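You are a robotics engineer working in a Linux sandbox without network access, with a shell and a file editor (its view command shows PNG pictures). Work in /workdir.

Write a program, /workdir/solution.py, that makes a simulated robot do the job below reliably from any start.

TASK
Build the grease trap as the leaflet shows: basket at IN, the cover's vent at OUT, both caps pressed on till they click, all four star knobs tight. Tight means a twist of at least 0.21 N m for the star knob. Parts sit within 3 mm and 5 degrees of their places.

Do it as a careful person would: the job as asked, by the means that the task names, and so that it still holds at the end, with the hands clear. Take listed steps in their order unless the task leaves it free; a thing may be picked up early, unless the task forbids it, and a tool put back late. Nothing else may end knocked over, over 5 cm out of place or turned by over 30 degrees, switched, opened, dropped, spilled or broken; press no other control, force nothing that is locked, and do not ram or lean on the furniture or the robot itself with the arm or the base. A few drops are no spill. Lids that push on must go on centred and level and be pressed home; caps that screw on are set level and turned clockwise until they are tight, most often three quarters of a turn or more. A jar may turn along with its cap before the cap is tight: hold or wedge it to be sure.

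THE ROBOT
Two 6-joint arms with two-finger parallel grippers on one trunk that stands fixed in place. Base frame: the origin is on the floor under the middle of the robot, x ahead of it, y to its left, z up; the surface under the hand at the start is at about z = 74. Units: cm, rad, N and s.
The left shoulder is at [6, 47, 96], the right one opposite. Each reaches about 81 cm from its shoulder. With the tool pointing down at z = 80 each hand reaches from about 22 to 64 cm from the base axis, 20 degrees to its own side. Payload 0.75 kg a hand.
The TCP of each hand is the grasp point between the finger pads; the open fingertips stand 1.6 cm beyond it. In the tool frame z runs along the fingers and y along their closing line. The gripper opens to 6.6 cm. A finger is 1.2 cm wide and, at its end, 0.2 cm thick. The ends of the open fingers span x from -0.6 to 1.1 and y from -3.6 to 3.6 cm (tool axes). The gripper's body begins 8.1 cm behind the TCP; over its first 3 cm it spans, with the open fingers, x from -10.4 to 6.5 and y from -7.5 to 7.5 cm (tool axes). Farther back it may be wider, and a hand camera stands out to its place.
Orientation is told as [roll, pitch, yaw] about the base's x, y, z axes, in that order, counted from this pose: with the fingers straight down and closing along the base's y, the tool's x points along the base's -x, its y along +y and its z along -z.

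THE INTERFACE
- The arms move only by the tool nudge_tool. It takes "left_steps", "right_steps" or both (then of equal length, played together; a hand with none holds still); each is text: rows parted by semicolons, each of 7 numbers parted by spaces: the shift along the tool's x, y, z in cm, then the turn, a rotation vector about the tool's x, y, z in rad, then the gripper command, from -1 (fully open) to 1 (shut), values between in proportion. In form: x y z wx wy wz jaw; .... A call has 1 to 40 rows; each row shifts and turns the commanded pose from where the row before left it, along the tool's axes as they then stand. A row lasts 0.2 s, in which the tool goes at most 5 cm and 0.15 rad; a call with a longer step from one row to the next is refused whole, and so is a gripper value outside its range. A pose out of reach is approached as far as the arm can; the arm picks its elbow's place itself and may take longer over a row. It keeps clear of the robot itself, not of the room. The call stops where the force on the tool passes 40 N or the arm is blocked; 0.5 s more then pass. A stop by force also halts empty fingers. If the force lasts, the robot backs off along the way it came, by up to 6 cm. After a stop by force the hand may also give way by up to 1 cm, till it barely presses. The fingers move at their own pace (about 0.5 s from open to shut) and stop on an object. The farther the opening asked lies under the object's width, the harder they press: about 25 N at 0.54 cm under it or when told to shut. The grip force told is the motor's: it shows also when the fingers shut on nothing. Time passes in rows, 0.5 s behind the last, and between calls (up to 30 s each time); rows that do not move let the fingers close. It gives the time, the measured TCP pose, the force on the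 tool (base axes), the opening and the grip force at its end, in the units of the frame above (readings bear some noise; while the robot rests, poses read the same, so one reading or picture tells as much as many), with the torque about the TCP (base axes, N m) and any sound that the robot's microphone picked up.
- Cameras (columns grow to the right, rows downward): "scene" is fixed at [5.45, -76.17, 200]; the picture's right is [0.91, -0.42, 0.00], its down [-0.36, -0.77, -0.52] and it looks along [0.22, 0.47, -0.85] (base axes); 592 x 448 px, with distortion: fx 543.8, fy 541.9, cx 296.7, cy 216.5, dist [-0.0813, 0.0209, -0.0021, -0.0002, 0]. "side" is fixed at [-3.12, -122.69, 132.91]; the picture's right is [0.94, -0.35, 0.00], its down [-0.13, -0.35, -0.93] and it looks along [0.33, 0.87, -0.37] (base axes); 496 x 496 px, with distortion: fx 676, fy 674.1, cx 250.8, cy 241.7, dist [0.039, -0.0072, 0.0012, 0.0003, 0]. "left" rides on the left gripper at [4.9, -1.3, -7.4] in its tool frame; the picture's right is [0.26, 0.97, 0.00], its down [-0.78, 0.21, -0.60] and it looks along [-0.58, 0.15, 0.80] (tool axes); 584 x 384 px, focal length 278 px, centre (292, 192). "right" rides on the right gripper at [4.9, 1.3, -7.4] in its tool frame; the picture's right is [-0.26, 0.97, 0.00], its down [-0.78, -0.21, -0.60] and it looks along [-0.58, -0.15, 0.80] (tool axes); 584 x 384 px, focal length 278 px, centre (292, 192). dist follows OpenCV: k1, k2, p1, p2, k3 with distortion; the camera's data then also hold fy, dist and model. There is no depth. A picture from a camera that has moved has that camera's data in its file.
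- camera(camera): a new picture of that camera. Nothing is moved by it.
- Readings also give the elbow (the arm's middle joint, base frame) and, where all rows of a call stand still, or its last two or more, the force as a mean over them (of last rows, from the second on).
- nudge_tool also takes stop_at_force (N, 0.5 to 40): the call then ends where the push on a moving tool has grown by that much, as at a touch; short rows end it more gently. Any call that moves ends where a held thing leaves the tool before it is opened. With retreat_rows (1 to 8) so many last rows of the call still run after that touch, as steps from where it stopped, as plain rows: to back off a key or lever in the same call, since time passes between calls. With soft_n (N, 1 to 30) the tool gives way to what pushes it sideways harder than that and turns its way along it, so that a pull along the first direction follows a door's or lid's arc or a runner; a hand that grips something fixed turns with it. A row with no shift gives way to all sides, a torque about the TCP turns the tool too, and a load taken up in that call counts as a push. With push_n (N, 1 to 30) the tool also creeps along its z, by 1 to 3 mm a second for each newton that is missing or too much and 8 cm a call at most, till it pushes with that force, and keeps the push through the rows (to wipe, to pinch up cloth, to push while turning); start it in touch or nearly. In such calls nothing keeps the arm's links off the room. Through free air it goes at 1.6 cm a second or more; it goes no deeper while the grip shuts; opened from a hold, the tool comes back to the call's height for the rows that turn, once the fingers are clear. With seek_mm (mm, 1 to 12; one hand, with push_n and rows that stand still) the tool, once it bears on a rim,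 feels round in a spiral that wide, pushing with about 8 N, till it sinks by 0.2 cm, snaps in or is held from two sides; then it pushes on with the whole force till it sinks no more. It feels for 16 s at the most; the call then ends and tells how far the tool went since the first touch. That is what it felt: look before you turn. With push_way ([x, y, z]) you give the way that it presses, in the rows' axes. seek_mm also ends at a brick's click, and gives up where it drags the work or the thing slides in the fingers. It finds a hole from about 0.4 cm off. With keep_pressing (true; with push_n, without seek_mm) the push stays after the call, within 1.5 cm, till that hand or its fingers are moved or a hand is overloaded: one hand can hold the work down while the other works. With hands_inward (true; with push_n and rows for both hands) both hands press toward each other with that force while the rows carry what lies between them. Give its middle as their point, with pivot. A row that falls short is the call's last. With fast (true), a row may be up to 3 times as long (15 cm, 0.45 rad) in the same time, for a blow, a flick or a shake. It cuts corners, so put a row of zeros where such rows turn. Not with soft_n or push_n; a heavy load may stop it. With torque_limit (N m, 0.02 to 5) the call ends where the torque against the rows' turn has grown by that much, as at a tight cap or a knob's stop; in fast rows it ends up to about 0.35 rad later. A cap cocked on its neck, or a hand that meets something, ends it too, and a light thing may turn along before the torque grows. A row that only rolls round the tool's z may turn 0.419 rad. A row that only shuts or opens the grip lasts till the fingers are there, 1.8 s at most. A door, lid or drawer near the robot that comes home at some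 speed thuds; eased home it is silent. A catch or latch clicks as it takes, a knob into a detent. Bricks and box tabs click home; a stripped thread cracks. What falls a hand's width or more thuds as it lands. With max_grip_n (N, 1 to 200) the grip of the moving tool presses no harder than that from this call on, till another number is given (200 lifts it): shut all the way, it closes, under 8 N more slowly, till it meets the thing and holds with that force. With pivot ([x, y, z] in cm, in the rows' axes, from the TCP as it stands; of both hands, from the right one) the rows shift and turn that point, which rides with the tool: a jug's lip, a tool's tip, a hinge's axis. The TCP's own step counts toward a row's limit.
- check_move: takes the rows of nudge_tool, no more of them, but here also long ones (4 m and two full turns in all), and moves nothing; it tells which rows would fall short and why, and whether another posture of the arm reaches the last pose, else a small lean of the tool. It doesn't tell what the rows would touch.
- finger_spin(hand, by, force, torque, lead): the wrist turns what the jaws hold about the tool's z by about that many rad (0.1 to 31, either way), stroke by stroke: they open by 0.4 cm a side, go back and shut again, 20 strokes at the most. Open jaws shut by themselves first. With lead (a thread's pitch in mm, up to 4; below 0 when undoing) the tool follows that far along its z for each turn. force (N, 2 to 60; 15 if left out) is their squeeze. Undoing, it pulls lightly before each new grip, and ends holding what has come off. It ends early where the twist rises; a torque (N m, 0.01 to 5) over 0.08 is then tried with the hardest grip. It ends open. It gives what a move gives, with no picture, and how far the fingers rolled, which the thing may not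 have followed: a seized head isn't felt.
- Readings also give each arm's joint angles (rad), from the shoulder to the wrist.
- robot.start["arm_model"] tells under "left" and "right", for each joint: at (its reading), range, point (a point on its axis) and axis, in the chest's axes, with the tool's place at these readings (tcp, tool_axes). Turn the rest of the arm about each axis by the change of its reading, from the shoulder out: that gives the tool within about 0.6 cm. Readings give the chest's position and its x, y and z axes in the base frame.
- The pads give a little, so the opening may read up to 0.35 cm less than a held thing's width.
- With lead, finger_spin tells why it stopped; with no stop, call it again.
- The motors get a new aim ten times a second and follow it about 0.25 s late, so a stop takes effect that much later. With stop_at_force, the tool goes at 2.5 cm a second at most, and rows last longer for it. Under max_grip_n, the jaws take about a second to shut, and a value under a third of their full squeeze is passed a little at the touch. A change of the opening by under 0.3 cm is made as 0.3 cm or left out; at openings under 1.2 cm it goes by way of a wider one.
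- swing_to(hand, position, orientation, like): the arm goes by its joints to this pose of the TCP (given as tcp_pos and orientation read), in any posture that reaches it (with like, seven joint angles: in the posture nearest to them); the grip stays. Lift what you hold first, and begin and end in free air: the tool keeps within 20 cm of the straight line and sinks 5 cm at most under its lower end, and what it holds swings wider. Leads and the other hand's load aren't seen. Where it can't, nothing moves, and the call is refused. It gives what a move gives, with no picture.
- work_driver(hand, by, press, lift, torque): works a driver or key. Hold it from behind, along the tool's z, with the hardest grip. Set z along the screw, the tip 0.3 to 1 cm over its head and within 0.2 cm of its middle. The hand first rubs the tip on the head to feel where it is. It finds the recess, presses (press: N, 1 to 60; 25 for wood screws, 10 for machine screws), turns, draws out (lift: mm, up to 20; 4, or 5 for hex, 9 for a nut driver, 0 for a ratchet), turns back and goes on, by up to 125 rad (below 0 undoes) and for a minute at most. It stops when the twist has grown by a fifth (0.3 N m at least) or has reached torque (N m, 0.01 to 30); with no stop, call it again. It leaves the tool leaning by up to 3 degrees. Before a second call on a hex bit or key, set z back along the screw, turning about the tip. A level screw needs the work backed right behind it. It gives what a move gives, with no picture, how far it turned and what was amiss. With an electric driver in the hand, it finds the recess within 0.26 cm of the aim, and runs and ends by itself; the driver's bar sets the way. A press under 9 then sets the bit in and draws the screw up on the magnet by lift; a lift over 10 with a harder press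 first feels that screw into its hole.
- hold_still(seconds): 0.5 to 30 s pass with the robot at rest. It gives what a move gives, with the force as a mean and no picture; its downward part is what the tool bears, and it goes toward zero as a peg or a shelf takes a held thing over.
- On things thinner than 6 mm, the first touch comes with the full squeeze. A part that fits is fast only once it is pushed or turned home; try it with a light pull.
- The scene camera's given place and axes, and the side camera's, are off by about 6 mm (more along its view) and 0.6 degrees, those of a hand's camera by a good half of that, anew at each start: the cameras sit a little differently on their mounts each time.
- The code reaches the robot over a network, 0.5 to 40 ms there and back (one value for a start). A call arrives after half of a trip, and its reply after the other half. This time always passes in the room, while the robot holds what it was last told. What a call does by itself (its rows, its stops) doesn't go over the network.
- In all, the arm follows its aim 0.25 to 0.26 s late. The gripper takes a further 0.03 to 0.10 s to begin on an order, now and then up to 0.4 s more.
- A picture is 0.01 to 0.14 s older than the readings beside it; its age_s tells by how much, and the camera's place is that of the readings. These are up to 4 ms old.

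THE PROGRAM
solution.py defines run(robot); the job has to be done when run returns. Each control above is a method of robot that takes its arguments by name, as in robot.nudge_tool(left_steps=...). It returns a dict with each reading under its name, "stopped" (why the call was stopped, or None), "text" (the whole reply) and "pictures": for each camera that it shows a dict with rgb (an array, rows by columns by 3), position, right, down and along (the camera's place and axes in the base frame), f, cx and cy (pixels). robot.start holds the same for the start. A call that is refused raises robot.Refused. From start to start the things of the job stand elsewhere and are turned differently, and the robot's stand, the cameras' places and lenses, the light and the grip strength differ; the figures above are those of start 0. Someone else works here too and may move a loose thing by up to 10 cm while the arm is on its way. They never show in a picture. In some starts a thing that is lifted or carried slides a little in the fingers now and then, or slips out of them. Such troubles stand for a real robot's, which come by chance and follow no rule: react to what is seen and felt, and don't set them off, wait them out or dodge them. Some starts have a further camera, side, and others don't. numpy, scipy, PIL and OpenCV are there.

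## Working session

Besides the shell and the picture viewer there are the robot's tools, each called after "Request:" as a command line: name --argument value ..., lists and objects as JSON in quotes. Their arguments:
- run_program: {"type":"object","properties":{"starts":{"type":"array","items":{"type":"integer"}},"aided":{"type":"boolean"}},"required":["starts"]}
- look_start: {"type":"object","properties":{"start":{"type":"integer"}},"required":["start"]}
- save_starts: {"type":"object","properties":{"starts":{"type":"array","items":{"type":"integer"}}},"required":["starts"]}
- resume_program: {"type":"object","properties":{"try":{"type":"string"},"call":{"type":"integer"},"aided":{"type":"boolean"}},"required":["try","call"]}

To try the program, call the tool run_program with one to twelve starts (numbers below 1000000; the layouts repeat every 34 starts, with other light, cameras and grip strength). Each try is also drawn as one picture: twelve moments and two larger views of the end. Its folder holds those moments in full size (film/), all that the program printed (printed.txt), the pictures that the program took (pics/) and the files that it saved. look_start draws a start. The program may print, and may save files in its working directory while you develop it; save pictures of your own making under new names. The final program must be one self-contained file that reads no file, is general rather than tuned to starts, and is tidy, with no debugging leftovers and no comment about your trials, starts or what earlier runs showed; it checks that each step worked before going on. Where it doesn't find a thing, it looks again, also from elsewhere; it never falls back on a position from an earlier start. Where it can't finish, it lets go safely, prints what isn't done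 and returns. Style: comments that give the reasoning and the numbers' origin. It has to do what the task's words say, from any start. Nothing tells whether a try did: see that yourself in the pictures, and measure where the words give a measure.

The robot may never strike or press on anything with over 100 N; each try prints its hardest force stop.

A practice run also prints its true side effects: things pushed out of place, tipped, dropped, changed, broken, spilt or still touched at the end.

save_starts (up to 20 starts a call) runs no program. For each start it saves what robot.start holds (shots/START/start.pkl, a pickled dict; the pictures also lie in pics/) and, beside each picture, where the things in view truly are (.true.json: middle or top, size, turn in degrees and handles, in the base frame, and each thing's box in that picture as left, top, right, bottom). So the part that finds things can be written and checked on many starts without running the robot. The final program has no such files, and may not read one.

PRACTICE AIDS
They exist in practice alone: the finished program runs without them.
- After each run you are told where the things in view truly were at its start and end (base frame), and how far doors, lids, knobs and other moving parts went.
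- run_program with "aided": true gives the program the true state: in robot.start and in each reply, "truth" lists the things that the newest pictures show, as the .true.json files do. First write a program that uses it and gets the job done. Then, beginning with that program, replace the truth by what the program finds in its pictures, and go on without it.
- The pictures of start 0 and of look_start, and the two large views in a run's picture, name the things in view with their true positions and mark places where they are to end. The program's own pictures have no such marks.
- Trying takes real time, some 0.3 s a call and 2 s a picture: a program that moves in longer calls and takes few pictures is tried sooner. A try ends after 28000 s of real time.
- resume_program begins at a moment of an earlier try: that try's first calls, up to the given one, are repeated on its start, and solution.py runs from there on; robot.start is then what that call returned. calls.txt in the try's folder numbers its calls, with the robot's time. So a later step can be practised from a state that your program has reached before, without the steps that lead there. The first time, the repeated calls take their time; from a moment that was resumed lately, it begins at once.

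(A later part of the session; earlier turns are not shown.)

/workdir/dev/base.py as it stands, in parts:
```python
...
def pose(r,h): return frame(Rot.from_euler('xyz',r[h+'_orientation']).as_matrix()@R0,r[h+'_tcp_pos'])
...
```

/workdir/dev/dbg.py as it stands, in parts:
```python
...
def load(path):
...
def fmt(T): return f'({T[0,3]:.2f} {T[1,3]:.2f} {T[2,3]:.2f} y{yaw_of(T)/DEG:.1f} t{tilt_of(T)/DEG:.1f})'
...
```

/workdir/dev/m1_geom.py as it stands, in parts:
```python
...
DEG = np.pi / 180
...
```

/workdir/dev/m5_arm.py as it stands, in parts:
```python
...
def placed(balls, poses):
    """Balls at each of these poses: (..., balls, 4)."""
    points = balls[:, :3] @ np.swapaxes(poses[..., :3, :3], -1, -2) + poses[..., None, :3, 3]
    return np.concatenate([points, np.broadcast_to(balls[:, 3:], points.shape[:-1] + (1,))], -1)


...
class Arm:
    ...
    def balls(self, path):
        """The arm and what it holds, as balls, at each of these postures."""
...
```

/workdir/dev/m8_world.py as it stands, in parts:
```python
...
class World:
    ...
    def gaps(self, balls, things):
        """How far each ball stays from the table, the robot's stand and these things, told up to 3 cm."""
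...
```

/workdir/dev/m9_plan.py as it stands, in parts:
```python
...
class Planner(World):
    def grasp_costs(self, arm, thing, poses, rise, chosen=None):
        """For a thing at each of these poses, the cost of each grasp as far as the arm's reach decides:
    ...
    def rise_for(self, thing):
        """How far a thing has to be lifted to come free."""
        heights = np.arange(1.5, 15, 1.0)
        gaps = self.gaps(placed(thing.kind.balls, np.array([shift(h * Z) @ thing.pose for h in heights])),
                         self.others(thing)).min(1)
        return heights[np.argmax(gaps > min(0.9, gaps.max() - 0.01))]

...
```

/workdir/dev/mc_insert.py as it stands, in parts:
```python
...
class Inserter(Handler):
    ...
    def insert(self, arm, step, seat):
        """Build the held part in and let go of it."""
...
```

```bash
cd /workdir; for s in 1 2 3 4 5 6; do echo "#### $s"; sed -n '/DROP/,$p' runs/059_start$s/out.txt | grep -v "sight\|before\|ease\|CK" | cut -c1-170 | head -42; done
```

```text
#### 1
86   DROP at (56.67 -22.82 103.18 y-171.9 t158.0) 14 34
87    SOUND heard: thud thud
weir plate: TEST drop
88  RECOVER False
96  rec tank True (49.41 -2.19 74.23 y-39.5 t0.1) E[ 0.02 -0.3   0.13] Y-39 T0
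96 === WORK 1 weir plate [-4.  0.]
100  rec weir plate True (66.80 -10.51 73.89 y-85.6 t84.4) E[-0.11 -0.38 -0.21] Y-90 T86
100   checked (66.80 -10.51 73.89 y-85.6 t84.4) False
weir plate: no grasp reaches the weir plate and its place
100  RECOVER True
104  rec tank True (49.41 -2.20 74.21 y-39.5 t0.1) E[ 0.02 -0.3   0.11] Y-39 T0
104 === WORK 1 weir plate [-4.  0.]
108  rec weir plate True (66.87 -10.50 74.02 y-87.9 t84.9) E[-0.06 -0.37 -0.14] Y-90 T86
108   checked (66.87 -10.50 74.02 y-87.9 t84.9) False
weir plate: no grasp reaches the weir plate and its place
108  RECOVER False
112  rec tank True (49.41 -2.22 74.25 y-39.5 t0.0) E[ 0.01 -0.31  0.15] Y-39 T0
112 === WORK 1 weir plate [-4.  0.]
116  rec weir plate True (66.90 -10.51 74.02 y-87.9 t85.1) E[-0.03 -0.39 -0.16] Y-90 T86
116   checked (66.90 -10.51 74.02 y-87.9 t85.1) False
weir plate: no grasp reaches the weir plate and its place
116  RECOVER True
120  rec tank True (49.40 -2.20 74.21 y-39.5 t0.1) E[ 0.02 -0.3   0.11] Y-39 T0
120 === WORK 1 weir plate [-4.  0.]
124  rec weir plate True (66.86 -10.53 74.00 y-89.2 t85.0) E[-0.07 -0.41 -0.17] Y-90 T86
124   checked (66.86 -10.53 74.00 y-89.2 t85.0) False
weir plate: no grasp reaches the weir plate and its place
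124  RECOVER False
128  rec tank True (49.43 -2.19 74.23 y-39.5 t0.1) E[ 0.04 -0.29  0.13] Y-39 T0
128 === WORK 1 weir plate [-4.  0.]
132  rec weir plate True (66.88 -10.51 73.99 y-88.7 t85.1) E[-0.05 -0.39 -0.18] Y-90 T86
132   checked (66.88 -10.51 73.99 y-88.7 t85.1) False
weir plate: no grasp reaches the weir plate and its place
132  RECOVER True
136  rec tank True (49.40 -2.21 74.23 y-39.5 t0.1) E[ 0.01 -0.31  0.13] Y-39 T0
136 === WORK 1 weir plate [-4.  0.]
140  rec weir plate True (66.85 -10.51 74.03 y-90.3 t85.0) E[-0.07 -0.38 -0.14] Y-90 T86
140   checked (66.85 -10.51 74.03 y-90.3 t85.0) False
weir plate: no grasp reaches the weir plate and its place
140  RECOVER False
144  rec tank True (49.42 -2.20 74.23 y-39.5 t0.1) E[ 0.03 -0.3   0.13] Y-39 T0
144 === WORK 1 weir plate [-4.  0.]
#### 2
90   DROP at (57.97 -37.97 102.92 y179.0 t172.5) 13 47
scum plate: TEST drop
92  RECOVER False
100  rec tank True (40.50 -6.27 74.27 y100.9 t0.1) E[-0.1   0.65  0.17] Y100 T0
100 === WORK 2 scum plate [-1.1  0. ]
104  rec scum plate True (62.56 -44.23 75.21 y-75.4 t90.4) E[-1.04  2.29  0.16] Y105 T90
104   checked (62.56 -44.23 75.21 y-75.4 t90.4) False
scum plate: no grasp reaches the scum plate and its place
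104  RECOVER True
108  rec tank True (40.46 -6.27 74.21 y100.9 t0.1) E[-0.14  0.64  0.11] Y100 T0
108 === WORK 2 scum plate [-1.1  0. ]
112  rec scum plate True (62.59 -44.28 75.24 y-59.1 t90.7) E[-1.    2.25  0.16] Y105 T90
112   checked (62.59 -44.28 75.24 y-59.1 t90.7) False
scum plate: no grasp reaches the scum plate and its place
112  RECOVER False
116  rec tank True (40.49 -6.25 74.26 y100.9 t0.1) E[-0.11  0.66  0.16] Y100 T0
116 === WORK 2 scum plate [-1.1  0. ]
120  rec scum plate True (62.64 -44.27 75.37 y-35.2 t90.7) E[-0.96  2.26  0.3 ] Y105 T90
120   checked (62.64 -44.27 75.37 y-35.2 t90.7) False
scum plate: no grasp reaches the scum plate and its place
120  RECOVER True
124  rec tank True (40.46 -6.28 74.25 y100.8 t0.1) E[-0.13  0.63  0.15] Y100 T0
124 === WORK 2 scum plate [-1.1  0. ]
128  rec scum plate True (62.62 -44.26 75.36 y-32.0 t91.1) E[-0.98  2.26  0.24] Y105 T90
128   checked (62.62 -44.26 75.36 y-32.0 t91.1) False
scum plate: no grasp reaches the scum plate and its place
128  RECOVER False
132  rec tank True (40.46 -6.26 74.24 y100.9 t0.1) E[-0.13  0.65  0.14] Y100 T0
132 === WORK 2 scum plate [-1.1  0. ]
136  rec scum plate True (62.47 -44.63 74.57 y81.3 t90.4) E[-1.12  1.94 -0.47] Y105 T90
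136   checked (62.47 -44.63 74.57 y81.3 t90.4) False
scum plate: no grasp reaches the scum plate and its place
136  RECOVER True
140  rec tank True (40.50 -6.27 74.25 y100.9 t0.1) E[-0.1   0.64  0.15] Y100 T0
140 === WORK 2 scum plate [-1.1  0. ]
144  rec scum plate True (62.49 -44.61 74.57 y80.4 t90.4) E[-1.11  1.95 -0.47] Y105 T90
144   checked (62.49 -44.61 74.57 y80.4 t90.4) False
scum plate: no grasp reaches the scum plate and its place
144  RECOVER False
148  rec tank True (40.50 -6.29 74.25 y100.9 t0.1) E[-0.1   0.63  0.15] Y100 T0
148 === WORK 2 scum plate [-1.1  0. ]
152  rec scum plate True (62.49 -44.64 74.59 y88.9 t90.0) E[-1.11  1.95 -0.41] Y105 T90
#### 3
91   DROP at (50.11 -18.56 96.84 y178.1 t179.4) 7 37
weir plate: TEST drop
93  RECOVER False
101  rec tank True (37.23 -3.76 74.23 y0.2 t0.1) E[-0.16 -0.26  0.13] Y1 T0
101 === WORK 1 weir plate [-4.  0.]
105  rec weir plate True (50.84 -17.70 74.83 y-91.5 t0.3) E[0.64 0.02 0.03] Y-91 T5
105   checked (50.84 -17.70 74.83 y-91.5 t0.3) False
105  station (37.2,-3.8,0) -> None
105  take right weir plate 11
113   took 0.32 lean 1 E[ 0.43 -0.05 -0.  ] Y-91 T5
114  insert right lean 0
115   held 0.64 n77 hold [-0.05 -0.11 11.43] 0 0.32
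119   held 0.69 n74 hold [ 0.21 -0.03 11.21] -1 0.32
122   held 0.72 n74 hold [ 0.67 -0.02 11.23] -1 0.32
128   enter True height 10.77 (0.04 -0.17 10.77 y0.1 t0.2) [-2.9 -5.9 -0.7]
129   held 0.71 n75 hold [ 0.59 -0.02 11.34] 0 0.32
137   confirm True 0.71 n304 (-4.16 0.15 0.07 y0.1 t0.7) E[-0.12 -0.29  0.04] Y1 T0 | tank (37.29 -3.75 74.25 y0.3 t0.2) E[-0.22 -0.17  0.15] Y1 T0
#### 4
84   DROP at (53.31 -17.14 102.69 y-149.2 t157.8) 20 30
85    SOUND heard: thud thud
scum plate: TEST drop
86  RECOVER False
94  rec tank True (47.85 1.01 74.38 y-30.5 t0.3) E[1.33 0.29 0.28] Y-31 T0
94 === WORK 2 scum plate [-1.1  0. ]
99  rec scum plate True (56.95 -10.15 74.55 y-68.9 t85.5) E[1.45 0.57 0.33] Y-90 T86
99   checked (56.95 -10.15 74.55 y-68.9 t85.5) False
scum plate: no grasp reaches the scum plate and its place
99  RECOVER True
104  rec tank True (47.82 1.00 74.39 y-30.5 t0.2) E[1.31 0.28 0.29] Y-31 T0
104 === WORK 2 scum plate [-1.1  0. ]
109  rec scum plate True (56.93 -10.27 74.26 y-80.3 t84.7) E[1.4  0.46 0.13] Y-90 T86
109   checked (56.93 -10.27 74.26 y-80.3 t84.7) False
scum plate: no grasp reaches the scum plate and its place
109  RECOVER False
114  rec tank True (47.80 1.00 74.34 y-30.5 t0.2) E[1.29 0.28 0.24] Y-31 T0
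114 === WORK 2 scum plate [-1.1  0. ]
119  rec scum plate True (56.93 -10.28 74.19 y-81.7 t84.2) E[1.4  0.45 0.1 ] Y-90 T86
119   checked (56.93 -10.28 74.19 y-81.7 t84.2) False
scum plate: no grasp reaches the scum plate and its place
119  RECOVER True
124  rec tank True (47.80 0.99 74.38 y-30.5 t0.2) E[1.29 0.28 0.28] Y-31 T0
124 === WORK 2 scum plate [-1.1  0. ]
129  rec scum plate True (56.97 -10.18 74.39 y-83.8 t84.7) E[1.44 0.54 0.25] Y-90 T86
129   checked (56.97 -10.18 74.39 y-83.8 t84.7) False
scum plate: no grasp reaches the scum plate and its place
129  RECOVER False
134  rec tank True (47.82 1.01 74.37 y-30.6 t0.2) E[1.31 0.28 0.27] Y-31 T0
134 === WORK 2 scum plate [-1.1  0. ]
139  rec scum plate True (56.97 -10.16 74.40 y-84.0 t84.4) E[1.45 0.57 0.29] Y-90 T86
139   checked (56.97 -10.16 74.40 y-84.0 t84.4) False
scum plate: no grasp reaches the scum plate and its place
139  RECOVER True
144  rec tank True (47.81 1.01 74.39 y-30.5 t0.2) E[1.3  0.29 0.29] Y-31 T0
144 === WORK 2 scum plate [-1.1  0. ]
149  rec scum plate True (56.96 -10.17 74.46 y-79.1 t85.2) E[1.45 0.55 0.27] Y-90 T86
149   checked (56.96 -10.17 74.46 y-79.1 t85.2) False
scum plate: no grasp reaches the scum plate and its place
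149  RECOVER False
154  rec tank True (47.80 1.01 74.37 y-30.5 t0.2) E[1.29 0.29 0.27] Y-31 T0
154 === WORK 2 scum plate [-1.1  0. ]
#### 5
84   DROP at (45.47 -14.66 102.47 y-176.3 t172.9) 19 33
weir plate: TEST drop
86  RECOVER False
94  rec tank True (34.56 -4.72 74.25 y-79.5 t0.0) E[-0.54 -0.22  0.15] Y-79 T0
94 === WORK 1 weir plate [-4.  0.]
98  rec weir plate False (47.82 -14.51 74.18 y-86.5 t0.6) E[-5.84 12.4  -0.62] Y-90 T0
119  rec weir plate False (50.53 -63.10 74.55 y-90.6 t80.1) E[ -3.14 -42.2   -5.3 ] Y-90 T0
weir plate: the weir plate is nowhere to be seen
127  RECOVER True
131  rec tank True (34.49 -4.73 74.21 y-79.5 t0.1) E[-0.59 -0.24  0.11] Y-79 T0
131 === WORK 1 weir plate [-4.  0.]
135  rec weir plate False (47.82 -14.51 74.18 y-86.5 t0.6) E[-5.84 12.4  -0.62] Y-90 T0
156  rec weir plate False (49.95 -63.17 74.51 y-65.2 t81.4) E[ -3.65 -42.3   -5.48] Y-90 T0
weir plate: the weir plate is nowhere to be seen
164  RECOVER False
168  rec tank True (34.53 -4.72 74.21 y-79.5 t0.1) E[-0.56 -0.23  0.11] Y-79 T0
168 === WORK 1 weir plate [-4.  0.]
172  rec weir plate False (47.82 -14.51 74.18 y-86.5 t0.6) E[-5.84 12.4  -0.62] Y-90 T0
193  rec weir plate False (50.06 -63.18 74.49 y-56.8 t83.0) E[ -3.51 -42.33  -5.67] Y-90 T0
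weir plate: the weir plate is nowhere to be seen
201  RECOVER True
205  rec tank True (34.51 -4.73 74.22 y-79.5 t0.1) E[-0.58 -0.24  0.12] Y-79 T0
205 === WORK 1 weir plate [-4.  0.]
209  rec weir plate False (47.82 -14.51 74.18 y-86.5 t0.6) E[-5.84 12.4  -0.62] Y-90 T0
230  rec weir plate False (50.65 -63.17 74.55 y-92.0 t78.8) E[ -3.02 -42.25  -5.16] Y-90 T0
weir plate: the weir plate is nowhere to be seen
238  RECOVER False
242  rec tank True (34.54 -4.73 74.22 y-79.5 t0.1) E[-0.55 -0.23  0.12] Y-79 T0
242 === WORK 1 weir plate [-4.  0.]
246  rec weir plate False (47.82 -14.51 74.18 y-86.5 t0.6) E[-5.84 12.4  -0.62] Y-90 T0
267  rec weir plate False (50.83 -63.17 74.56 y-86.9 t80.6) E[ -2.82 -42.29  -5.35] Y-90 T0
weir plate: the weir plate is nowhere to be seen
275  RECOVER True
279  rec tank True (34.51 -4.72 74.22 y-79.5 t0.1) E[-0.58 -0.23  0.12] Y-79 T0
279 === WORK 1 weir plate [-4.  0.]
283  rec weir plate False (47.82 -14.51 74.18 y-86.5 t0.6) E[-5.84 12.4  -0.62] Y-90 T0
304  rec weir plate False (50.69 -63.15 74.57 y-100.7 t79.7) E[ -3.01 -42.26  -5.24] Y-90 T0
weir plate: the weir plate is nowhere to be seen
312  RECOVER False
316  rec tank True (34.51 -4.74 74.21 y-79.5 t0.1) E[-0.58 -0.24  0.11] Y-79 T0
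316 === WORK 1 weir plate [-4.  0.]
320  rec weir plate False (47.82 -14.51 74.18 y-86.5 t0.6) E[-5.84 12.4  -0.62] Y-90 T0
#### 6
89   DROP at (58.89 -33.08 101.99 y178.7 t173.2) 16 37
90    SOUND heard: thud thud
scum plate: TEST drop
91  RECOVER False
99  rec tank True (43.11 -7.92 74.47 y89.1 t0.5) E[-0.34 -0.09  0.37] Y90 T0
99 === WORK 2 scum plate [-1.1  0. ]
103  rec scum plate True (58.90 -32.66 75.25 y-90.9 t2.2) E[ 4.04  0.36 -0.66] Y-90 T9
103   checked (58.90 -32.66 75.25 y-90.9 t2.2) False
103  station (43.1,-7.9,89) -> None
103  take right scum plate 37
107    STOP nudge_tool stopped in row 5 (right hand): the force on the tool passed its limit at 40 N (the readings are from after the stop); the commanded pose is now the
109    STOP nudge_tool stopped in row 6 (right hand): the force on the tool passed its limit at 41 N (the readings are from after the stop); the commanded pose is now the
scum plate: the fingers missed the scum plate: they stand 0.0 cm apart
114  RECOVER True
118  rec tank True (43.11 -7.92 74.48 y89.2 t0.4) E[-0.34 -0.1   0.38] Y90 T0
118 === WORK 2 scum plate [-1.1  0. ]
122  rec scum plate True (59.40 -31.82 75.77 y-89.6 t3.6) E[ 3.03  0.68 -0.04] Y-91 T13
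122   checked (59.40 -31.82 75.77 y-89.6 t3.6) False
scum plate: no grasp reaches the scum plate and its place
122  RECOVER False
126  rec tank True (43.14 -7.93 74.47 y89.2 t0.5) E[-0.31 -0.11  0.37] Y90 T0
126 === WORK 2 scum plate [-1.1  0. ]
130  rec scum plate True (59.48 -31.61 75.81 y-90.2 t4.5) E[ 2.69  1.03 -0.01] Y-91 T13
130   checked (59.48 -31.61 75.81 y-90.2 t4.5) False
scum plate: no grasp reaches the scum plate and its place
130  RECOVER True
134  rec tank True (43.11 -7.90 74.42 y89.2 t0.4) E[-0.33 -0.08  0.32] Y90 T0
134 === WORK 2 scum plate [-1.1  0. ]
138  rec scum plate True (59.95 -31.89 75.66 y-91.3 t4.2) E[ 3.45  0.75 -0.16] Y-91 T13
138   checked (59.95 -31.89 75.66 y-91.3 t4.2) False
scum plate: no grasp reaches the scum plate and its place
138  RECOVER False
142  rec tank True (43.14 -7.90 74.42 y89.2 t0.3) E[-0.29 -0.07  0.32] Y90 T0
142 === WORK 2 scum plate [-1.1  0. ]
146  rec scum plate True (60.01 -31.52 75.57 y-91.0 t3.0) E[ 3.61  0.93 -0.24] Y-91 T13
146   checked (60.01 -31.52 75.57 y-91.0 t3.0) False
scum plate: no grasp reaches the scum plate and its place
146  RECOVER True
150  rec tank True (43.13 -7.93 74.44 y89.1 t0.5) E[-0.32 -0.11  0.34] Y90 T0
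150 === WORK 2 scum plate [-1.1  0. ]
154  rec scum plate True (60.39 -31.11 75.52 y-91.5 t1.8) E[ 3.97  1.13 -0.28] Y-91 T13
154   checked (60.39 -31.11 75.52 y-91.5 t1.8) False
```

```bash
cd /workdir && export OMP_NUM_THREADS=1 && cat > tmp/t132.py <<'E'
import cv2,glob,numpy as np
ims=[]
for s in (1,2,4,5,6):
    f=sorted(glob.glob(f'/workdir/runs/059_start{s}/film/*'))
    print(f[-4:])
E
python tmp/t132.py; ls runs/059_start2/pics | grep png | tr '\n' ' ' | cut -c1-1500; ls runs/059_start2/*.pkl
```

```text
['/workdir/runs/059_start1/film/08_257s.png', '/workdir/runs/059_start1/film/09_306s.png', '/workdir/runs/059_start1/film/10_360s.png', '/workdir/runs/059_start1/film/11_414s.png']
['/workdir/runs/059_start2/film/08_257s.png', '/workdir/runs/059_start2/film/09_326s.png', '/workdir/runs/059_start2/film/10_386s.png', '/workdir/runs/059_start2/film/11_438s.png']
['/workdir/runs/059_start4/film/08_309s.png', '/workdir/runs/059_start4/film/09_389s.png', '/workdir/runs/059_start4/film/10_466s.png', '/workdir/runs/059_start4/film/11_558s.png']
['/workdir/runs/059_start5/film/08_531s.png', '/workdir/runs/059_start5/film/09_657s.png', '/workdir/runs/059_start5/film/10_909s.png', '/workdir/runs/059_start5/film/11_1020s.png']
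['/workdir/runs/059_start6/film/08_284s.png', '/workdir/runs/059_start6/film/09_338s.png', '/workdir/runs/059_start6/film/10_424s.png', '/workdir/runs/059_start6/film/11_497s.png']
000_left.png 000_right.png 000_scene.png 000_side.png 004_scene.png 008_left.png 013_left.png 016_left.png 019_left.png 021_left.png 024_left.png 028_right.png 032_right.png 035_right.png 039_right.png 042_right.png 045_right.png 047_right.png 050_right.png 052_right.png 054_right.png 057_left.png 059_left.png 062_left.png 064_left.png 067_right.png 069_right.png 073_right.png 075_right.png 079_right.png 095_right.png 098_right.png 100_right.png 109_right.png 111_left.png 121_right.png 124_right.png 126_right.png 128_right.png 130_right.png 133_right.png 135_right.png 137_right.png 139_right.png 142_right.png 144_right.png 146_right.png 148_right.png 151_right.png 153_right.png 155_right.png 157_right.png 160_right.png 162_right.png 164_right.png 166_right.png 169_right.png 171_right.png 173_right.png 175_right.png 177_right.png 180_right.png 182_right.png 184_right.png 186_right.png 188_right.png 191_right.png 193_right.png 195_right.png 197_right.png 199_right.png 202_right.png 204_right.png 206_right.png 208_right.png 210_right.png 212_right.png 215_right.png 217_right.png 
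runs/059_start2/ck_100.pkl
runs/059_start2/ck_104.pkl
runs/059_start2/ck_108.pkl
runs/059_start2/ck_112.pkl
runs/059_start2/ck_116.pkl
runs/059_start2/ck_120.pkl
runs/059_start2/ck_124.pkl
runs/059_start2/ck_128.pkl
runs/059_start2/ck_132.pkl
runs/059_start2/ck_136.pkl
runs/059_start2/ck_140.pkl
runs/059_start2/ck_144.pkl
runs/059_start2/ck_148.pkl
runs/059_start2/ck_152.pkl
runs/059_start2/ck_156.pkl
runs/059_start2/ck_160.pkl
runs/059_start2/ck_164.pkl
runs/059_start2/ck_168.pkl
runs/059_start2/ck_172.pkl
runs/059_start2/ck_176.pkl
runs/059_start2/ck_180.pkl
runs/059_start2/ck_184.pkl
runs/059_start2/ck_48.pkl
runs/059_start2/ck_52.pkl
runs/059_start2/ck_86.pkl
runs/059_start2/fits.pkl
```

```bash
cd /workdir && export OMP_NUM_THREADS=1 && cat > tmp/t132.py <<'E'
import cv2,glob,numpy as np
ims=[]
for s in (1,2,4,5,6):
    f=sorted(glob.glob(f'/workdir/runs/059_start{s}/film/*'))[-1]
    a=cv2.imread(f); a=cv2.resize(a[60:420,150:560],(437,384))
    p=sorted(glob.glob(f'/workdir/runs/059_start{s}/pics/*_*t.png'))[-2:]
    ims.append(np.hstack([a]+[cv2.imread(x) for x in p]))
cv2.imwrite('/workdir/tmp/a.png',cv2.resize(np.vstack(ims),None,fx=0.75,fy=0.75,interpolation=cv2.INTER_AREA))
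E
python tmp/t132.py
```

```text
(no output)
```

View /workdir/tmp/a.png

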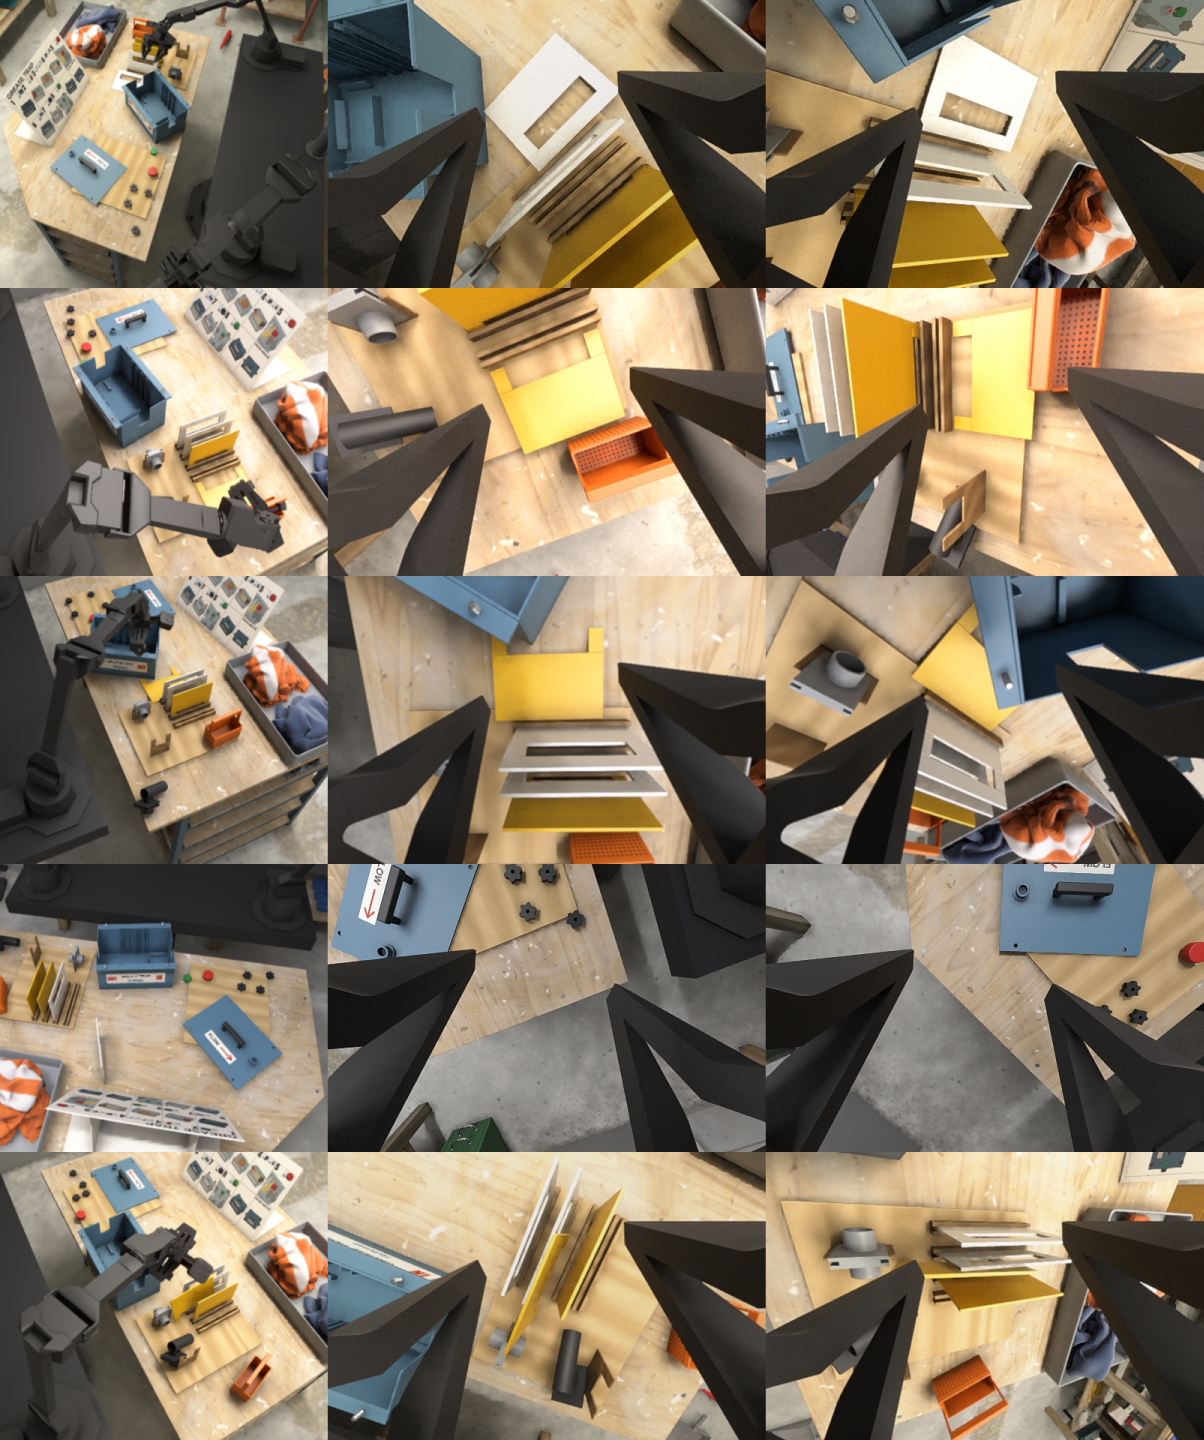

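```bash
cd /workdir && export OMP_NUM_THREADS=1 && cat > tmp/t133.py <<'E'
import sys; sys.path.insert(0,'/workdir/dev')
from me_main import *
from dbg import *
for s,ck in ((1,100),(2,104),(4,99)):
    w=load(f'/workdir/runs/059_start{s}/ck_{ck}.pkl'); t=w.part; G=GRASPS[t.name]
    print('####',s,t.name,fmt(t.pose),t.middle,'rise',w.rise_for(t))
    for arm in w.arms:
        c=w.grasp_costs(arm,t,t.pose[None],w.rise_for(t))[0]
        idx=np.flatnonzero(np.isfinite(c)); print(arm.name,len(idx))
        for k in idx:
            tool=t.pose@G.poses[k]; balls=placed(G.balls[k],t.pose)
            gs={o.name+str(i):w.gaps(balls[None],[(o.shape,o.pose)]).min() for i,o in enumerate(w.things) if o is not t}
            base=w.gaps(balls[None],[]).min()
            print('  ',k,tool[:3,3],'lean',round(np.arccos(-tool[2,2])/DEG),'table %.2f'%base,{n:round(g,2) for n,g in gs.items() if g<base and g<0.3})
E
python tmp/t133.py
```

```text
#### 1 weir plate (66.80 -10.51 73.89 y-85.6 t84.4) [ 66.89 -16.58  74.49] rise 14.5
left 0
right 2
   138 [ 60.37 -19.82  76.75] lean 24 table 0.86 {'weir plate3': np.float64(-1.96), 'scum plate5': np.float64(0.1)}
   139 [ 60.37 -19.82  76.75] lean 24 table 1.07 {'weir plate3': np.float64(-1.96), 'scum plate5': np.float64(-2.86), 'scum plate6': np.float64(-1.71)}
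#### 2 scum plate (62.56 -44.23 75.21 y-75.4 t90.4) [ 56.46 -44.11  75.16] rise 6.5
left 0
right 15
   128 [ 60.99 -37.59  77.22] lean 7 table 1.52 {'rack1': np.float64(-0.14), 'weir plate4': np.float64(-1.57), 'scum plate5': np.float64(-2.19)}
   130 [ 60.78 -37.59  77.23] lean 1 table 1.58 {'rack1': np.float64(-0.14), 'weir plate4': np.float64(-1.57), 'scum plate5': np.float64(-1.95)}
   132 [ 60.57 -37.58  77.22] lean 8 table 1.45 {'rack1': np.float64(-0.16), 'weir plate4': np.float64(-1.56), 'scum plate5': np.float64(-2.23)}
   134 [ 60.36 -37.58  77.17] lean 15 table 1.32 {'rack1': np.float64(-0.32), 'weir plate4': np.float64(-1.54), 'scum plate5': np.float64(-2.29)}
   135 [ 60.36 -37.58  77.17] lean 15 table 1.45 {'rack1': np.float64(-0.14), 'weir plate4': np.float64(-1.54), 'scum plate5': np.float64(-2.49)}
   136 [ 60.17 -37.58  77.1 ] lean 23 table 1.19 {'rack1': np.float64(-0.31), 'weir plate4': np.float64(-1.52), 'scum plate5': np.float64(-2.28)}
   137 [ 60.17 -37.58  77.1 ] lean 23 table 1.38 {'rack1': np.float64(-0.24), 'weir plate4': np.float64(-1.52), 'scum plate5': np.float64(-2.45)}
   138 [ 59.98 -37.58  77.01] lean 30 table 1.07 {'rack1': np.float64(-0.36), 'weir plate4': np.float64(-1.5), 'scum plate5': np.float64(-2.3)}
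   139 [ 59.98 -37.58  77.01] lean 30 table 1.32 {'rack1': np.float64(-0.32), 'weir plate4': np.float64(-1.5), 'scum plate5': np.float64(-2.41)}
   146 [ 60.73 -50.69  77.54] lean 7 table 1.85 {'basket7': np.float64(-0.64)}
   148 [ 60.52 -50.68  77.55] lean 1 table 1.90 {'basket7': np.float64(-0.33)}
   150 [ 60.31 -50.68  77.54] lean 8 table 1.77 {'basket7': np.float64(-0.58)}
   152 [ 60.11 -50.67  77.5 ] lean 15 table 1.64 {'basket7': np.float64(-1.01)}
   154 [ 59.91 -50.67  77.43] lean 23 table 1.51 {'basket7': np.float64(-0.66)}
   156 [ 59.72 -50.67  77.33] lean 30 table 1.39 {'basket7': np.float64(-1.18)}
#### 4 scum plate (56.95 -10.15 74.55 y-68.9 t85.5) [ 57.05 -16.23  75.03] rise 14.5
left 0
right 10
   130 [ 50.36 -12.    76.7 ] lean 5 table 1.02 {'tank0': np.float64(-2.43)}
   131 [ 50.36 -12.    76.7 ] lean 5 table 0.98 {'tank0': np.float64(-2.19)}
   132 [ 50.37 -12.21  76.71] lean 3 table 1.00 {'tank0': np.float64(-2.19)}
   133 [ 50.37 -12.21  76.71] lean 3 table 1.03 {'tank0': np.float64(-2.17), 'weir plate3': np.float64(-0.04)}
   134 [ 50.37 -12.41  76.68] lean 11 table 0.87 {'tank0': np.float64(-2.17)}
   135 [ 50.37 -12.41  76.68] lean 11 table 0.96 {'tank0': np.float64(-2.17), 'weir plate3': np.float64(-1.52)}
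   136 [ 50.38 -12.62  76.63] lean 18 table 0.74 {'tank0': np.float64(-2.86)}
   137 [ 50.38 -12.62  76.63] lean 18 table 0.90 {'tank0': np.float64(-1.93), 'inlet pipe2': np.float64(-0.65), 'weir plate3': np.float64(-2.84), 'weir plate4': np.float64(-0.91)}
   138 [ 50.38 -12.81  76.55] lean 26 table 0.62 {'tank0': np.float64(-1.61), 'weir plate3': np.float64(-0.53)}
   139 [ 50.38 -12.81  76.55] lean 26 table 0.83 {'tank0': np.float64(-1.54), 'rack1': np.float64(-0.1), 'inlet pipe2': np.float64(-0.95), 'weir plate3': np.float64(-2.17), 'weir plate4': np.float64(-1.05)}
```

```bash
cd /workdir && cat dev/m4_vision.py | sed -n 60,210p; cat dev/rp.py
```

```text
    def blank_balls(self, balls):
        depth = (balls[:, :3] - self.pose[:3, 3]) @ self.pose[:3, 2]
        free = self.free.astype(np.uint8)
        for ball, pixel, z in zip(balls, self.project(balls[:, :3]), depth):
            if z > ball[3] + 1:
                cv2.circle(free, np.rint(pixel).astype(int).tolist(), int(self.f[0] * ball[3] / z) + 2, 0, -1)
        self.free = free > 0

    def hidden(self, points, things, grow=0.0):
        """Which points lie behind one of the things, given as (shape, pose)."""
        eye = self.pose[:3, 3]
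        rays = points - eye
        length = np.linalg.norm(rays, axis=1)
        hidden = np.zeros(len(points), bool)
        for shape, T in things:
            to = apply(T, shape.middle) - eye
            along = np.clip(rays @ to / length, 0, length)
            near = np.flatnonzero(~hidden & (to @ to - 2 * along * (rays @ to) / length + along ** 2
                                             < (shape.radius + abs(grow)) ** 2))
            if len(near):
                back = inv(T)
                met = shape.entry(apply(back, eye), apply(back, points[near]), grow)
                hidden[near] = met < 1 - max(grow, 0) * 3 / length[near]
        return hidden

    def visible_edges(self, shape, T, others=()):
        """Indices into shape.edges of the samples that the picture should show."""
        points, tangents = shape.edges(apply(inv(T), self.pose[:3, 3]))
        points, tangents = apply(T, points), tangents @ T[:3, :3].T
        rays = points - self.pose[:3, 3]
        index = np.flatnonzero(self.shows(self.project(points)) & (rays @ self.pose[:3, 2] > 2)
                               & (np.abs((unit(rays) * tangents).sum(1)) < 0.97))
        index = index[~self.hidden(points[index], [(shape, T)], -0.012)]
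        index = index[~self.hidden(points[index], others, 0.05)]
        return index, points[index], tangents[index]

    def normals(self, points, tangents):
        """Pixels of edge samples, their normals there, and the move along these for a cm in space."""
        pixels = self.project(points)
        along = unit(self.project(points + 0.01 * tangents) - pixels)
        normals = np.c_[along[:, 1], -along[:, 0]]
        depth = (points - self.pose[:3, 3]) @ self.pose[:3, 2]
        local = np.c_[normals * self.f, -(normals * (pixels - self.centre)).sum(1)] / depth[:, None]
        return pixels, normals, local @ self.pose[:3, :3].T

    def peaks(self, pixels, normals, reach):
        """Edges of the picture that cross the normals: strength (0 to 1) and offset, per half pixel."""
        offsets = np.arange(-2 * reach - 1, 2 * reach + 2) / 2
        at = (pixels[:, None] + offsets[:, None] * normals[:, None]).astype(np.float32)
        side = np.c_[-normals[:, 1], normals[:, 0]].astype(np.float32)[:, None]
        tensor = sum(cv2.remap(self.tensor, 2 * (at + s * side) + 0.5, None, cv2.INTER_LINEAR)
                     for s in (-1.2, 0, 1.2)) / 3
        nx, ny = normals.T.astype(np.float32)
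        across = (tensor * np.c_[nx * nx, 2 * nx * ny, ny * ny][:, None]).sum(2)
        lengthwise = tensor[..., 0] + tensor[..., 2] - across
        slope = np.sqrt(np.maximum(across, 0))
        before, here, after = slope[:, :-2], slope[:, 1:-1], slope[:, 2:]
        # A true edge runs the way the model's does; 4 % of the brightness per pixel counts as half sure.
        light = cv2.remap(self.light, at, None, cv2.INTER_LINEAR, borderMode=cv2.BORDER_REPLICATE)
        clear = np.sqrt(np.maximum(across - 4 * lengthwise, 0)) / light
        clear = (clear * self.shows(at, 1))[:, 1:-1]
        strength = clear ** 2 / (clear ** 2 + 0.04 ** 2) * ((here >= before) & (here > after))
        between = np.clip(0.25 * (before - after) / np.minimum(before - 2 * here + after, -1e-6), -0.25, 0.25)
        return strength, offsets[1:-1] + between


def edge_samples(shape, T, views, others, most):
    """The visible edge samples in each view, and how far a step of the pose moves them across, in pixels."""
    samples = []
    for view in views:
        _, points, tangents = view.visible_edges(shape, T, others)
        if len(points) > most:
            keep = np.linspace(0, len(points) - 1, most).astype(int)
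            points, tangents = points[keep], tangents[keep]
        if len(points):
            pixels, normals, slopes = view.normals(points, tangents)
            samples.append((view, pixels, normals, np.c_[slopes, np.cross(points - T[:3, 3], slopes)]))
    return samples


def search(shape, T, cov, views, others, starts, keep):
    """The best few poses within the spread cov about T.

    For steps this small every edge sample just slides along its normal, so the picture is read once, along
    these normals, and many starting poses climb at the same time on ever less blurred copies of it."""
    samples = edge_samples(shape, T, views, others, 350)
    if not samples:
        return []
    J = np.vstack([s[3] for s in samples]).astype(np.float32)
    reach = int(np.clip(2.7 * np.percentile(np.sqrt(((J @ cov) * J).sum(1)), 85) + 3, 5, 60))
    strength = np.vstack([view.peaks(pixels, normals, reach)[0] for view, pixels, normals, _ in samples])
    offsets = (np.arange(strength.shape[1], dtype=np.float32) - 2 * reach) / 2
    rows = np.arange(len(J)) * strength.shape[1]
    JJ = (J[:, :, None] * J[:, None]).reshape(-1, 36)
    prior = np.linalg.inv(cov)
    steps = np.random.default_rng(0).standard_normal((starts, 6)) @ np.linalg.cholesky(cov).T
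    steps[0] = 0
    for blur in np.geomspace(max(reach / 7, 1.3), 0.9, 4):
        kernel = np.exp(-0.5 * (np.arange(-int(6 * blur), int(6 * blur) + 1) / (2 * blur)) ** 2)[None]
        mass, pull = (cv2.filter2D(a, -1, kernel, borderType=cv2.BORDER_CONSTANT).ravel()
                      for a in (strength, strength * offsets))
        for _ in range(5):
            slide = steps.astype(np.float32) @ J.T
            at = rows + np.clip(np.rint(2 * slide + 2 * reach), 0, 4 * reach).astype(int)
            near = np.maximum(mass[at], 0) * (np.abs(slide) < reach)
            weight = near / (near + 0.3) / (near + 0.3) / (6 * blur ** 2)
            A = (weight * near @ JJ).reshape(-1, 6, 6) + prior
            steps = np.linalg.solve(A, (weight * pull[at] @ J)[..., None])[..., 0]
    score = np.minimum(near, 1).sum(1) - 2 * ((steps @ prior) * steps).sum(1)
    best = []
    for k in np.argsort(-score):
        if all(np.percentile(np.abs(slide[k] - slide[j]), 85) > 2 for j in best):
            best.append(k)
            if len(best) == keep:
                break
    return [moved(T, steps[k]) for k in best]


def refine(shape, T, mean, cov, views, others):
    """Pull the shape's edges onto the nearest ones in the pictures, to a fraction of a pixel."""
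    prior = np.linalg.inv(cov)
    for blurs in ((2.0, 1.6, 1.3, 1.0), (1.2, 0.9, 0.7, 0.7, 0.7)):
        samples = edge_samples(shape, T, views, others, 700)
        if not samples:
            return None
        J = np.vstack([s[3] for s in samples])
        strength, offsets = (np.vstack(a) for a in zip(*(v.peaks(p, n, 5) for v, p, n, _ in samples)))
        step, home = np.zeros(6), step_to(T, mean)
        for blur in blurs:
            near = strength * np.exp(-0.5 * ((offsets - (J @ step)[:, None]) / blur) ** 2)
            mass = near.sum(1)
            # Samples of one edge err together, so each counts as if it were off by 1.2 pixels.
            weight = 1 / (mass + 0.2) / 1.2 ** 2
            info = (J * (weight * mass)[:, None]).T @ J
            step = np.linalg.solve(info + prior, J.T @ (weight * (near * offsets).sum(1)) + prior @ home)
        T = moved(T, step)
    off = step_to(mean, T)
    share = np.minimum(mass, 1).mean()
    return SimpleNamespace(pose=T, info=info, cov=np.linalg.inv(info + prior), share=share, count=len(J),
                           score=len(J) * (share - 0.25) - off @ prior @ off)


def fit(shape, T, cov, views, others=(), starts=48, keep=3):
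    """The pose of a shape that is expected at T with the spread cov. `share` of its edges were found."""
    return best_of(refine(shape, rough, T, cov, views, others)
                   for rough in search(shape, T, cov, views, others, starts, keep))


def best_of(fits):
    return max(filter(None, fits), key=lambda found: found.score, default=None)
"""Replay of recorded fits."""
import glob,json,pickle,os,time
from me_main import *
from show import overlay,sheet
from dbg import fmt,stp,NM
np.set_printoptions(precision=2,suppress=True,linewidth=200)
class Run:
    def __init__(s,run):
        s.d=sorted(glob.glob(f'/workdir/runs/{run}*'))[0]; s.fits=[]; f=open(s.d+'/fits.pkl','rb')
        try:
            while 1:
                d=pickle.load(f)
                if 'new' in d: SHAPES[d['new']]=d['shape']
                else: s.fits.append(SimpleNamespace(**d))
        except EOFError: pass
        s.pics=sorted((p for p in glob.glob(s.d+'/pics/*.png') if not os.path.basename(p).startswith('000_')),key=lambda p:int(os.path.basename(p).split('_')[0]))
        if not os.path.exists(s.d+'/first_call') or int(open(s.d+'/first_call').read()): s.pics=s.pics[1:] if len(s.pics)>max(v[0] for f in s.fits for v in f.views) else s.pics
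    def view(s,k,pose,free):
        p=s.pics[k-1]; d=json.load(open(p[:-4]+'.json')); d['rgb']=cv2.imread(p)[:,:,::-1]
        v=View(d,pose); v.free=cv2.imdecode(free,0)>0; v.arm=SimpleNamespace(calibrated=True); v.cast=s.cast(os.path.basename(p).split('_')[1][:-4]); return v
    def cast(s,cam):
        p=f"{s.d}/pics/000_{cam}.png"; c=s.__dict__.setdefault('casts',{})
        if cam=='scene' or not os.path.exists(p): return np.zeros(3)
        if cam not in c:
            j=json.load(open(p[:-4]+'.json')); j['rgb']=cv2.imread(p)[:,:,::-1]; k=1 if cam=='right' else -1
            m=frame(np.c_[[-0.26*k,0.97,0],[-0.78,-0.21*k,-0.6],[-0.58,-0.15*k,0.8]],[4.9,1.3*k,-7.4]); m[:3,:3]=rot(rotvec(m))
            c[cam]=colour_cast(View(j,m),6.6)
        return c[cam]
    def get(s,f): return SHAPES[f.name],f.T,f.cov,[s.view(*v) for v in f.views],[(SHAPES[n],p) for n,p in f.others if n]
def true_pose(f):
    t=[t for t in f.truth if t['name']==NM.get(f.name,f.name)]; m=apply(f.res[0] if f.res else f.T,SHAPES[f.name].middle)
    return min(t,key=lambda t:norm(m-t['centre'])) if t else None
if __name__=='__main__':
    # rp.py run scale cols call[.index][:crop]...   (no call: list)
    import sys; R=Run(sys.argv[1]); ims=[]
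    for a in sys.argv[4:]:
        a,*crop=a.split(':'); n,*k=a.split('.'); F=[f for f in R.fits if f.n==int(n)]
        for j,f in enumerate(F): print(n,j,f.by,f.name,len(f.views),f.res and (fmt(f.res[0]),round(f.res[1],2),f.res[2]))
        f=F[int(k[0]) if k else -1]; sh,T,cov,views,others=R.get(f)
        for v in views:
            im=overlay(v,[(sh,f.res[0] if f.res else T)],float(sys.argv[2]),crop and list(map(int,crop[0].split(','))),tag=a,others=others); ims.append(im)
    if os.path.exists('/workdir/tmp/a.png'): os.remove('/workdir/tmp/a.png')
    sheet(ims,int(sys.argv[3]))
```

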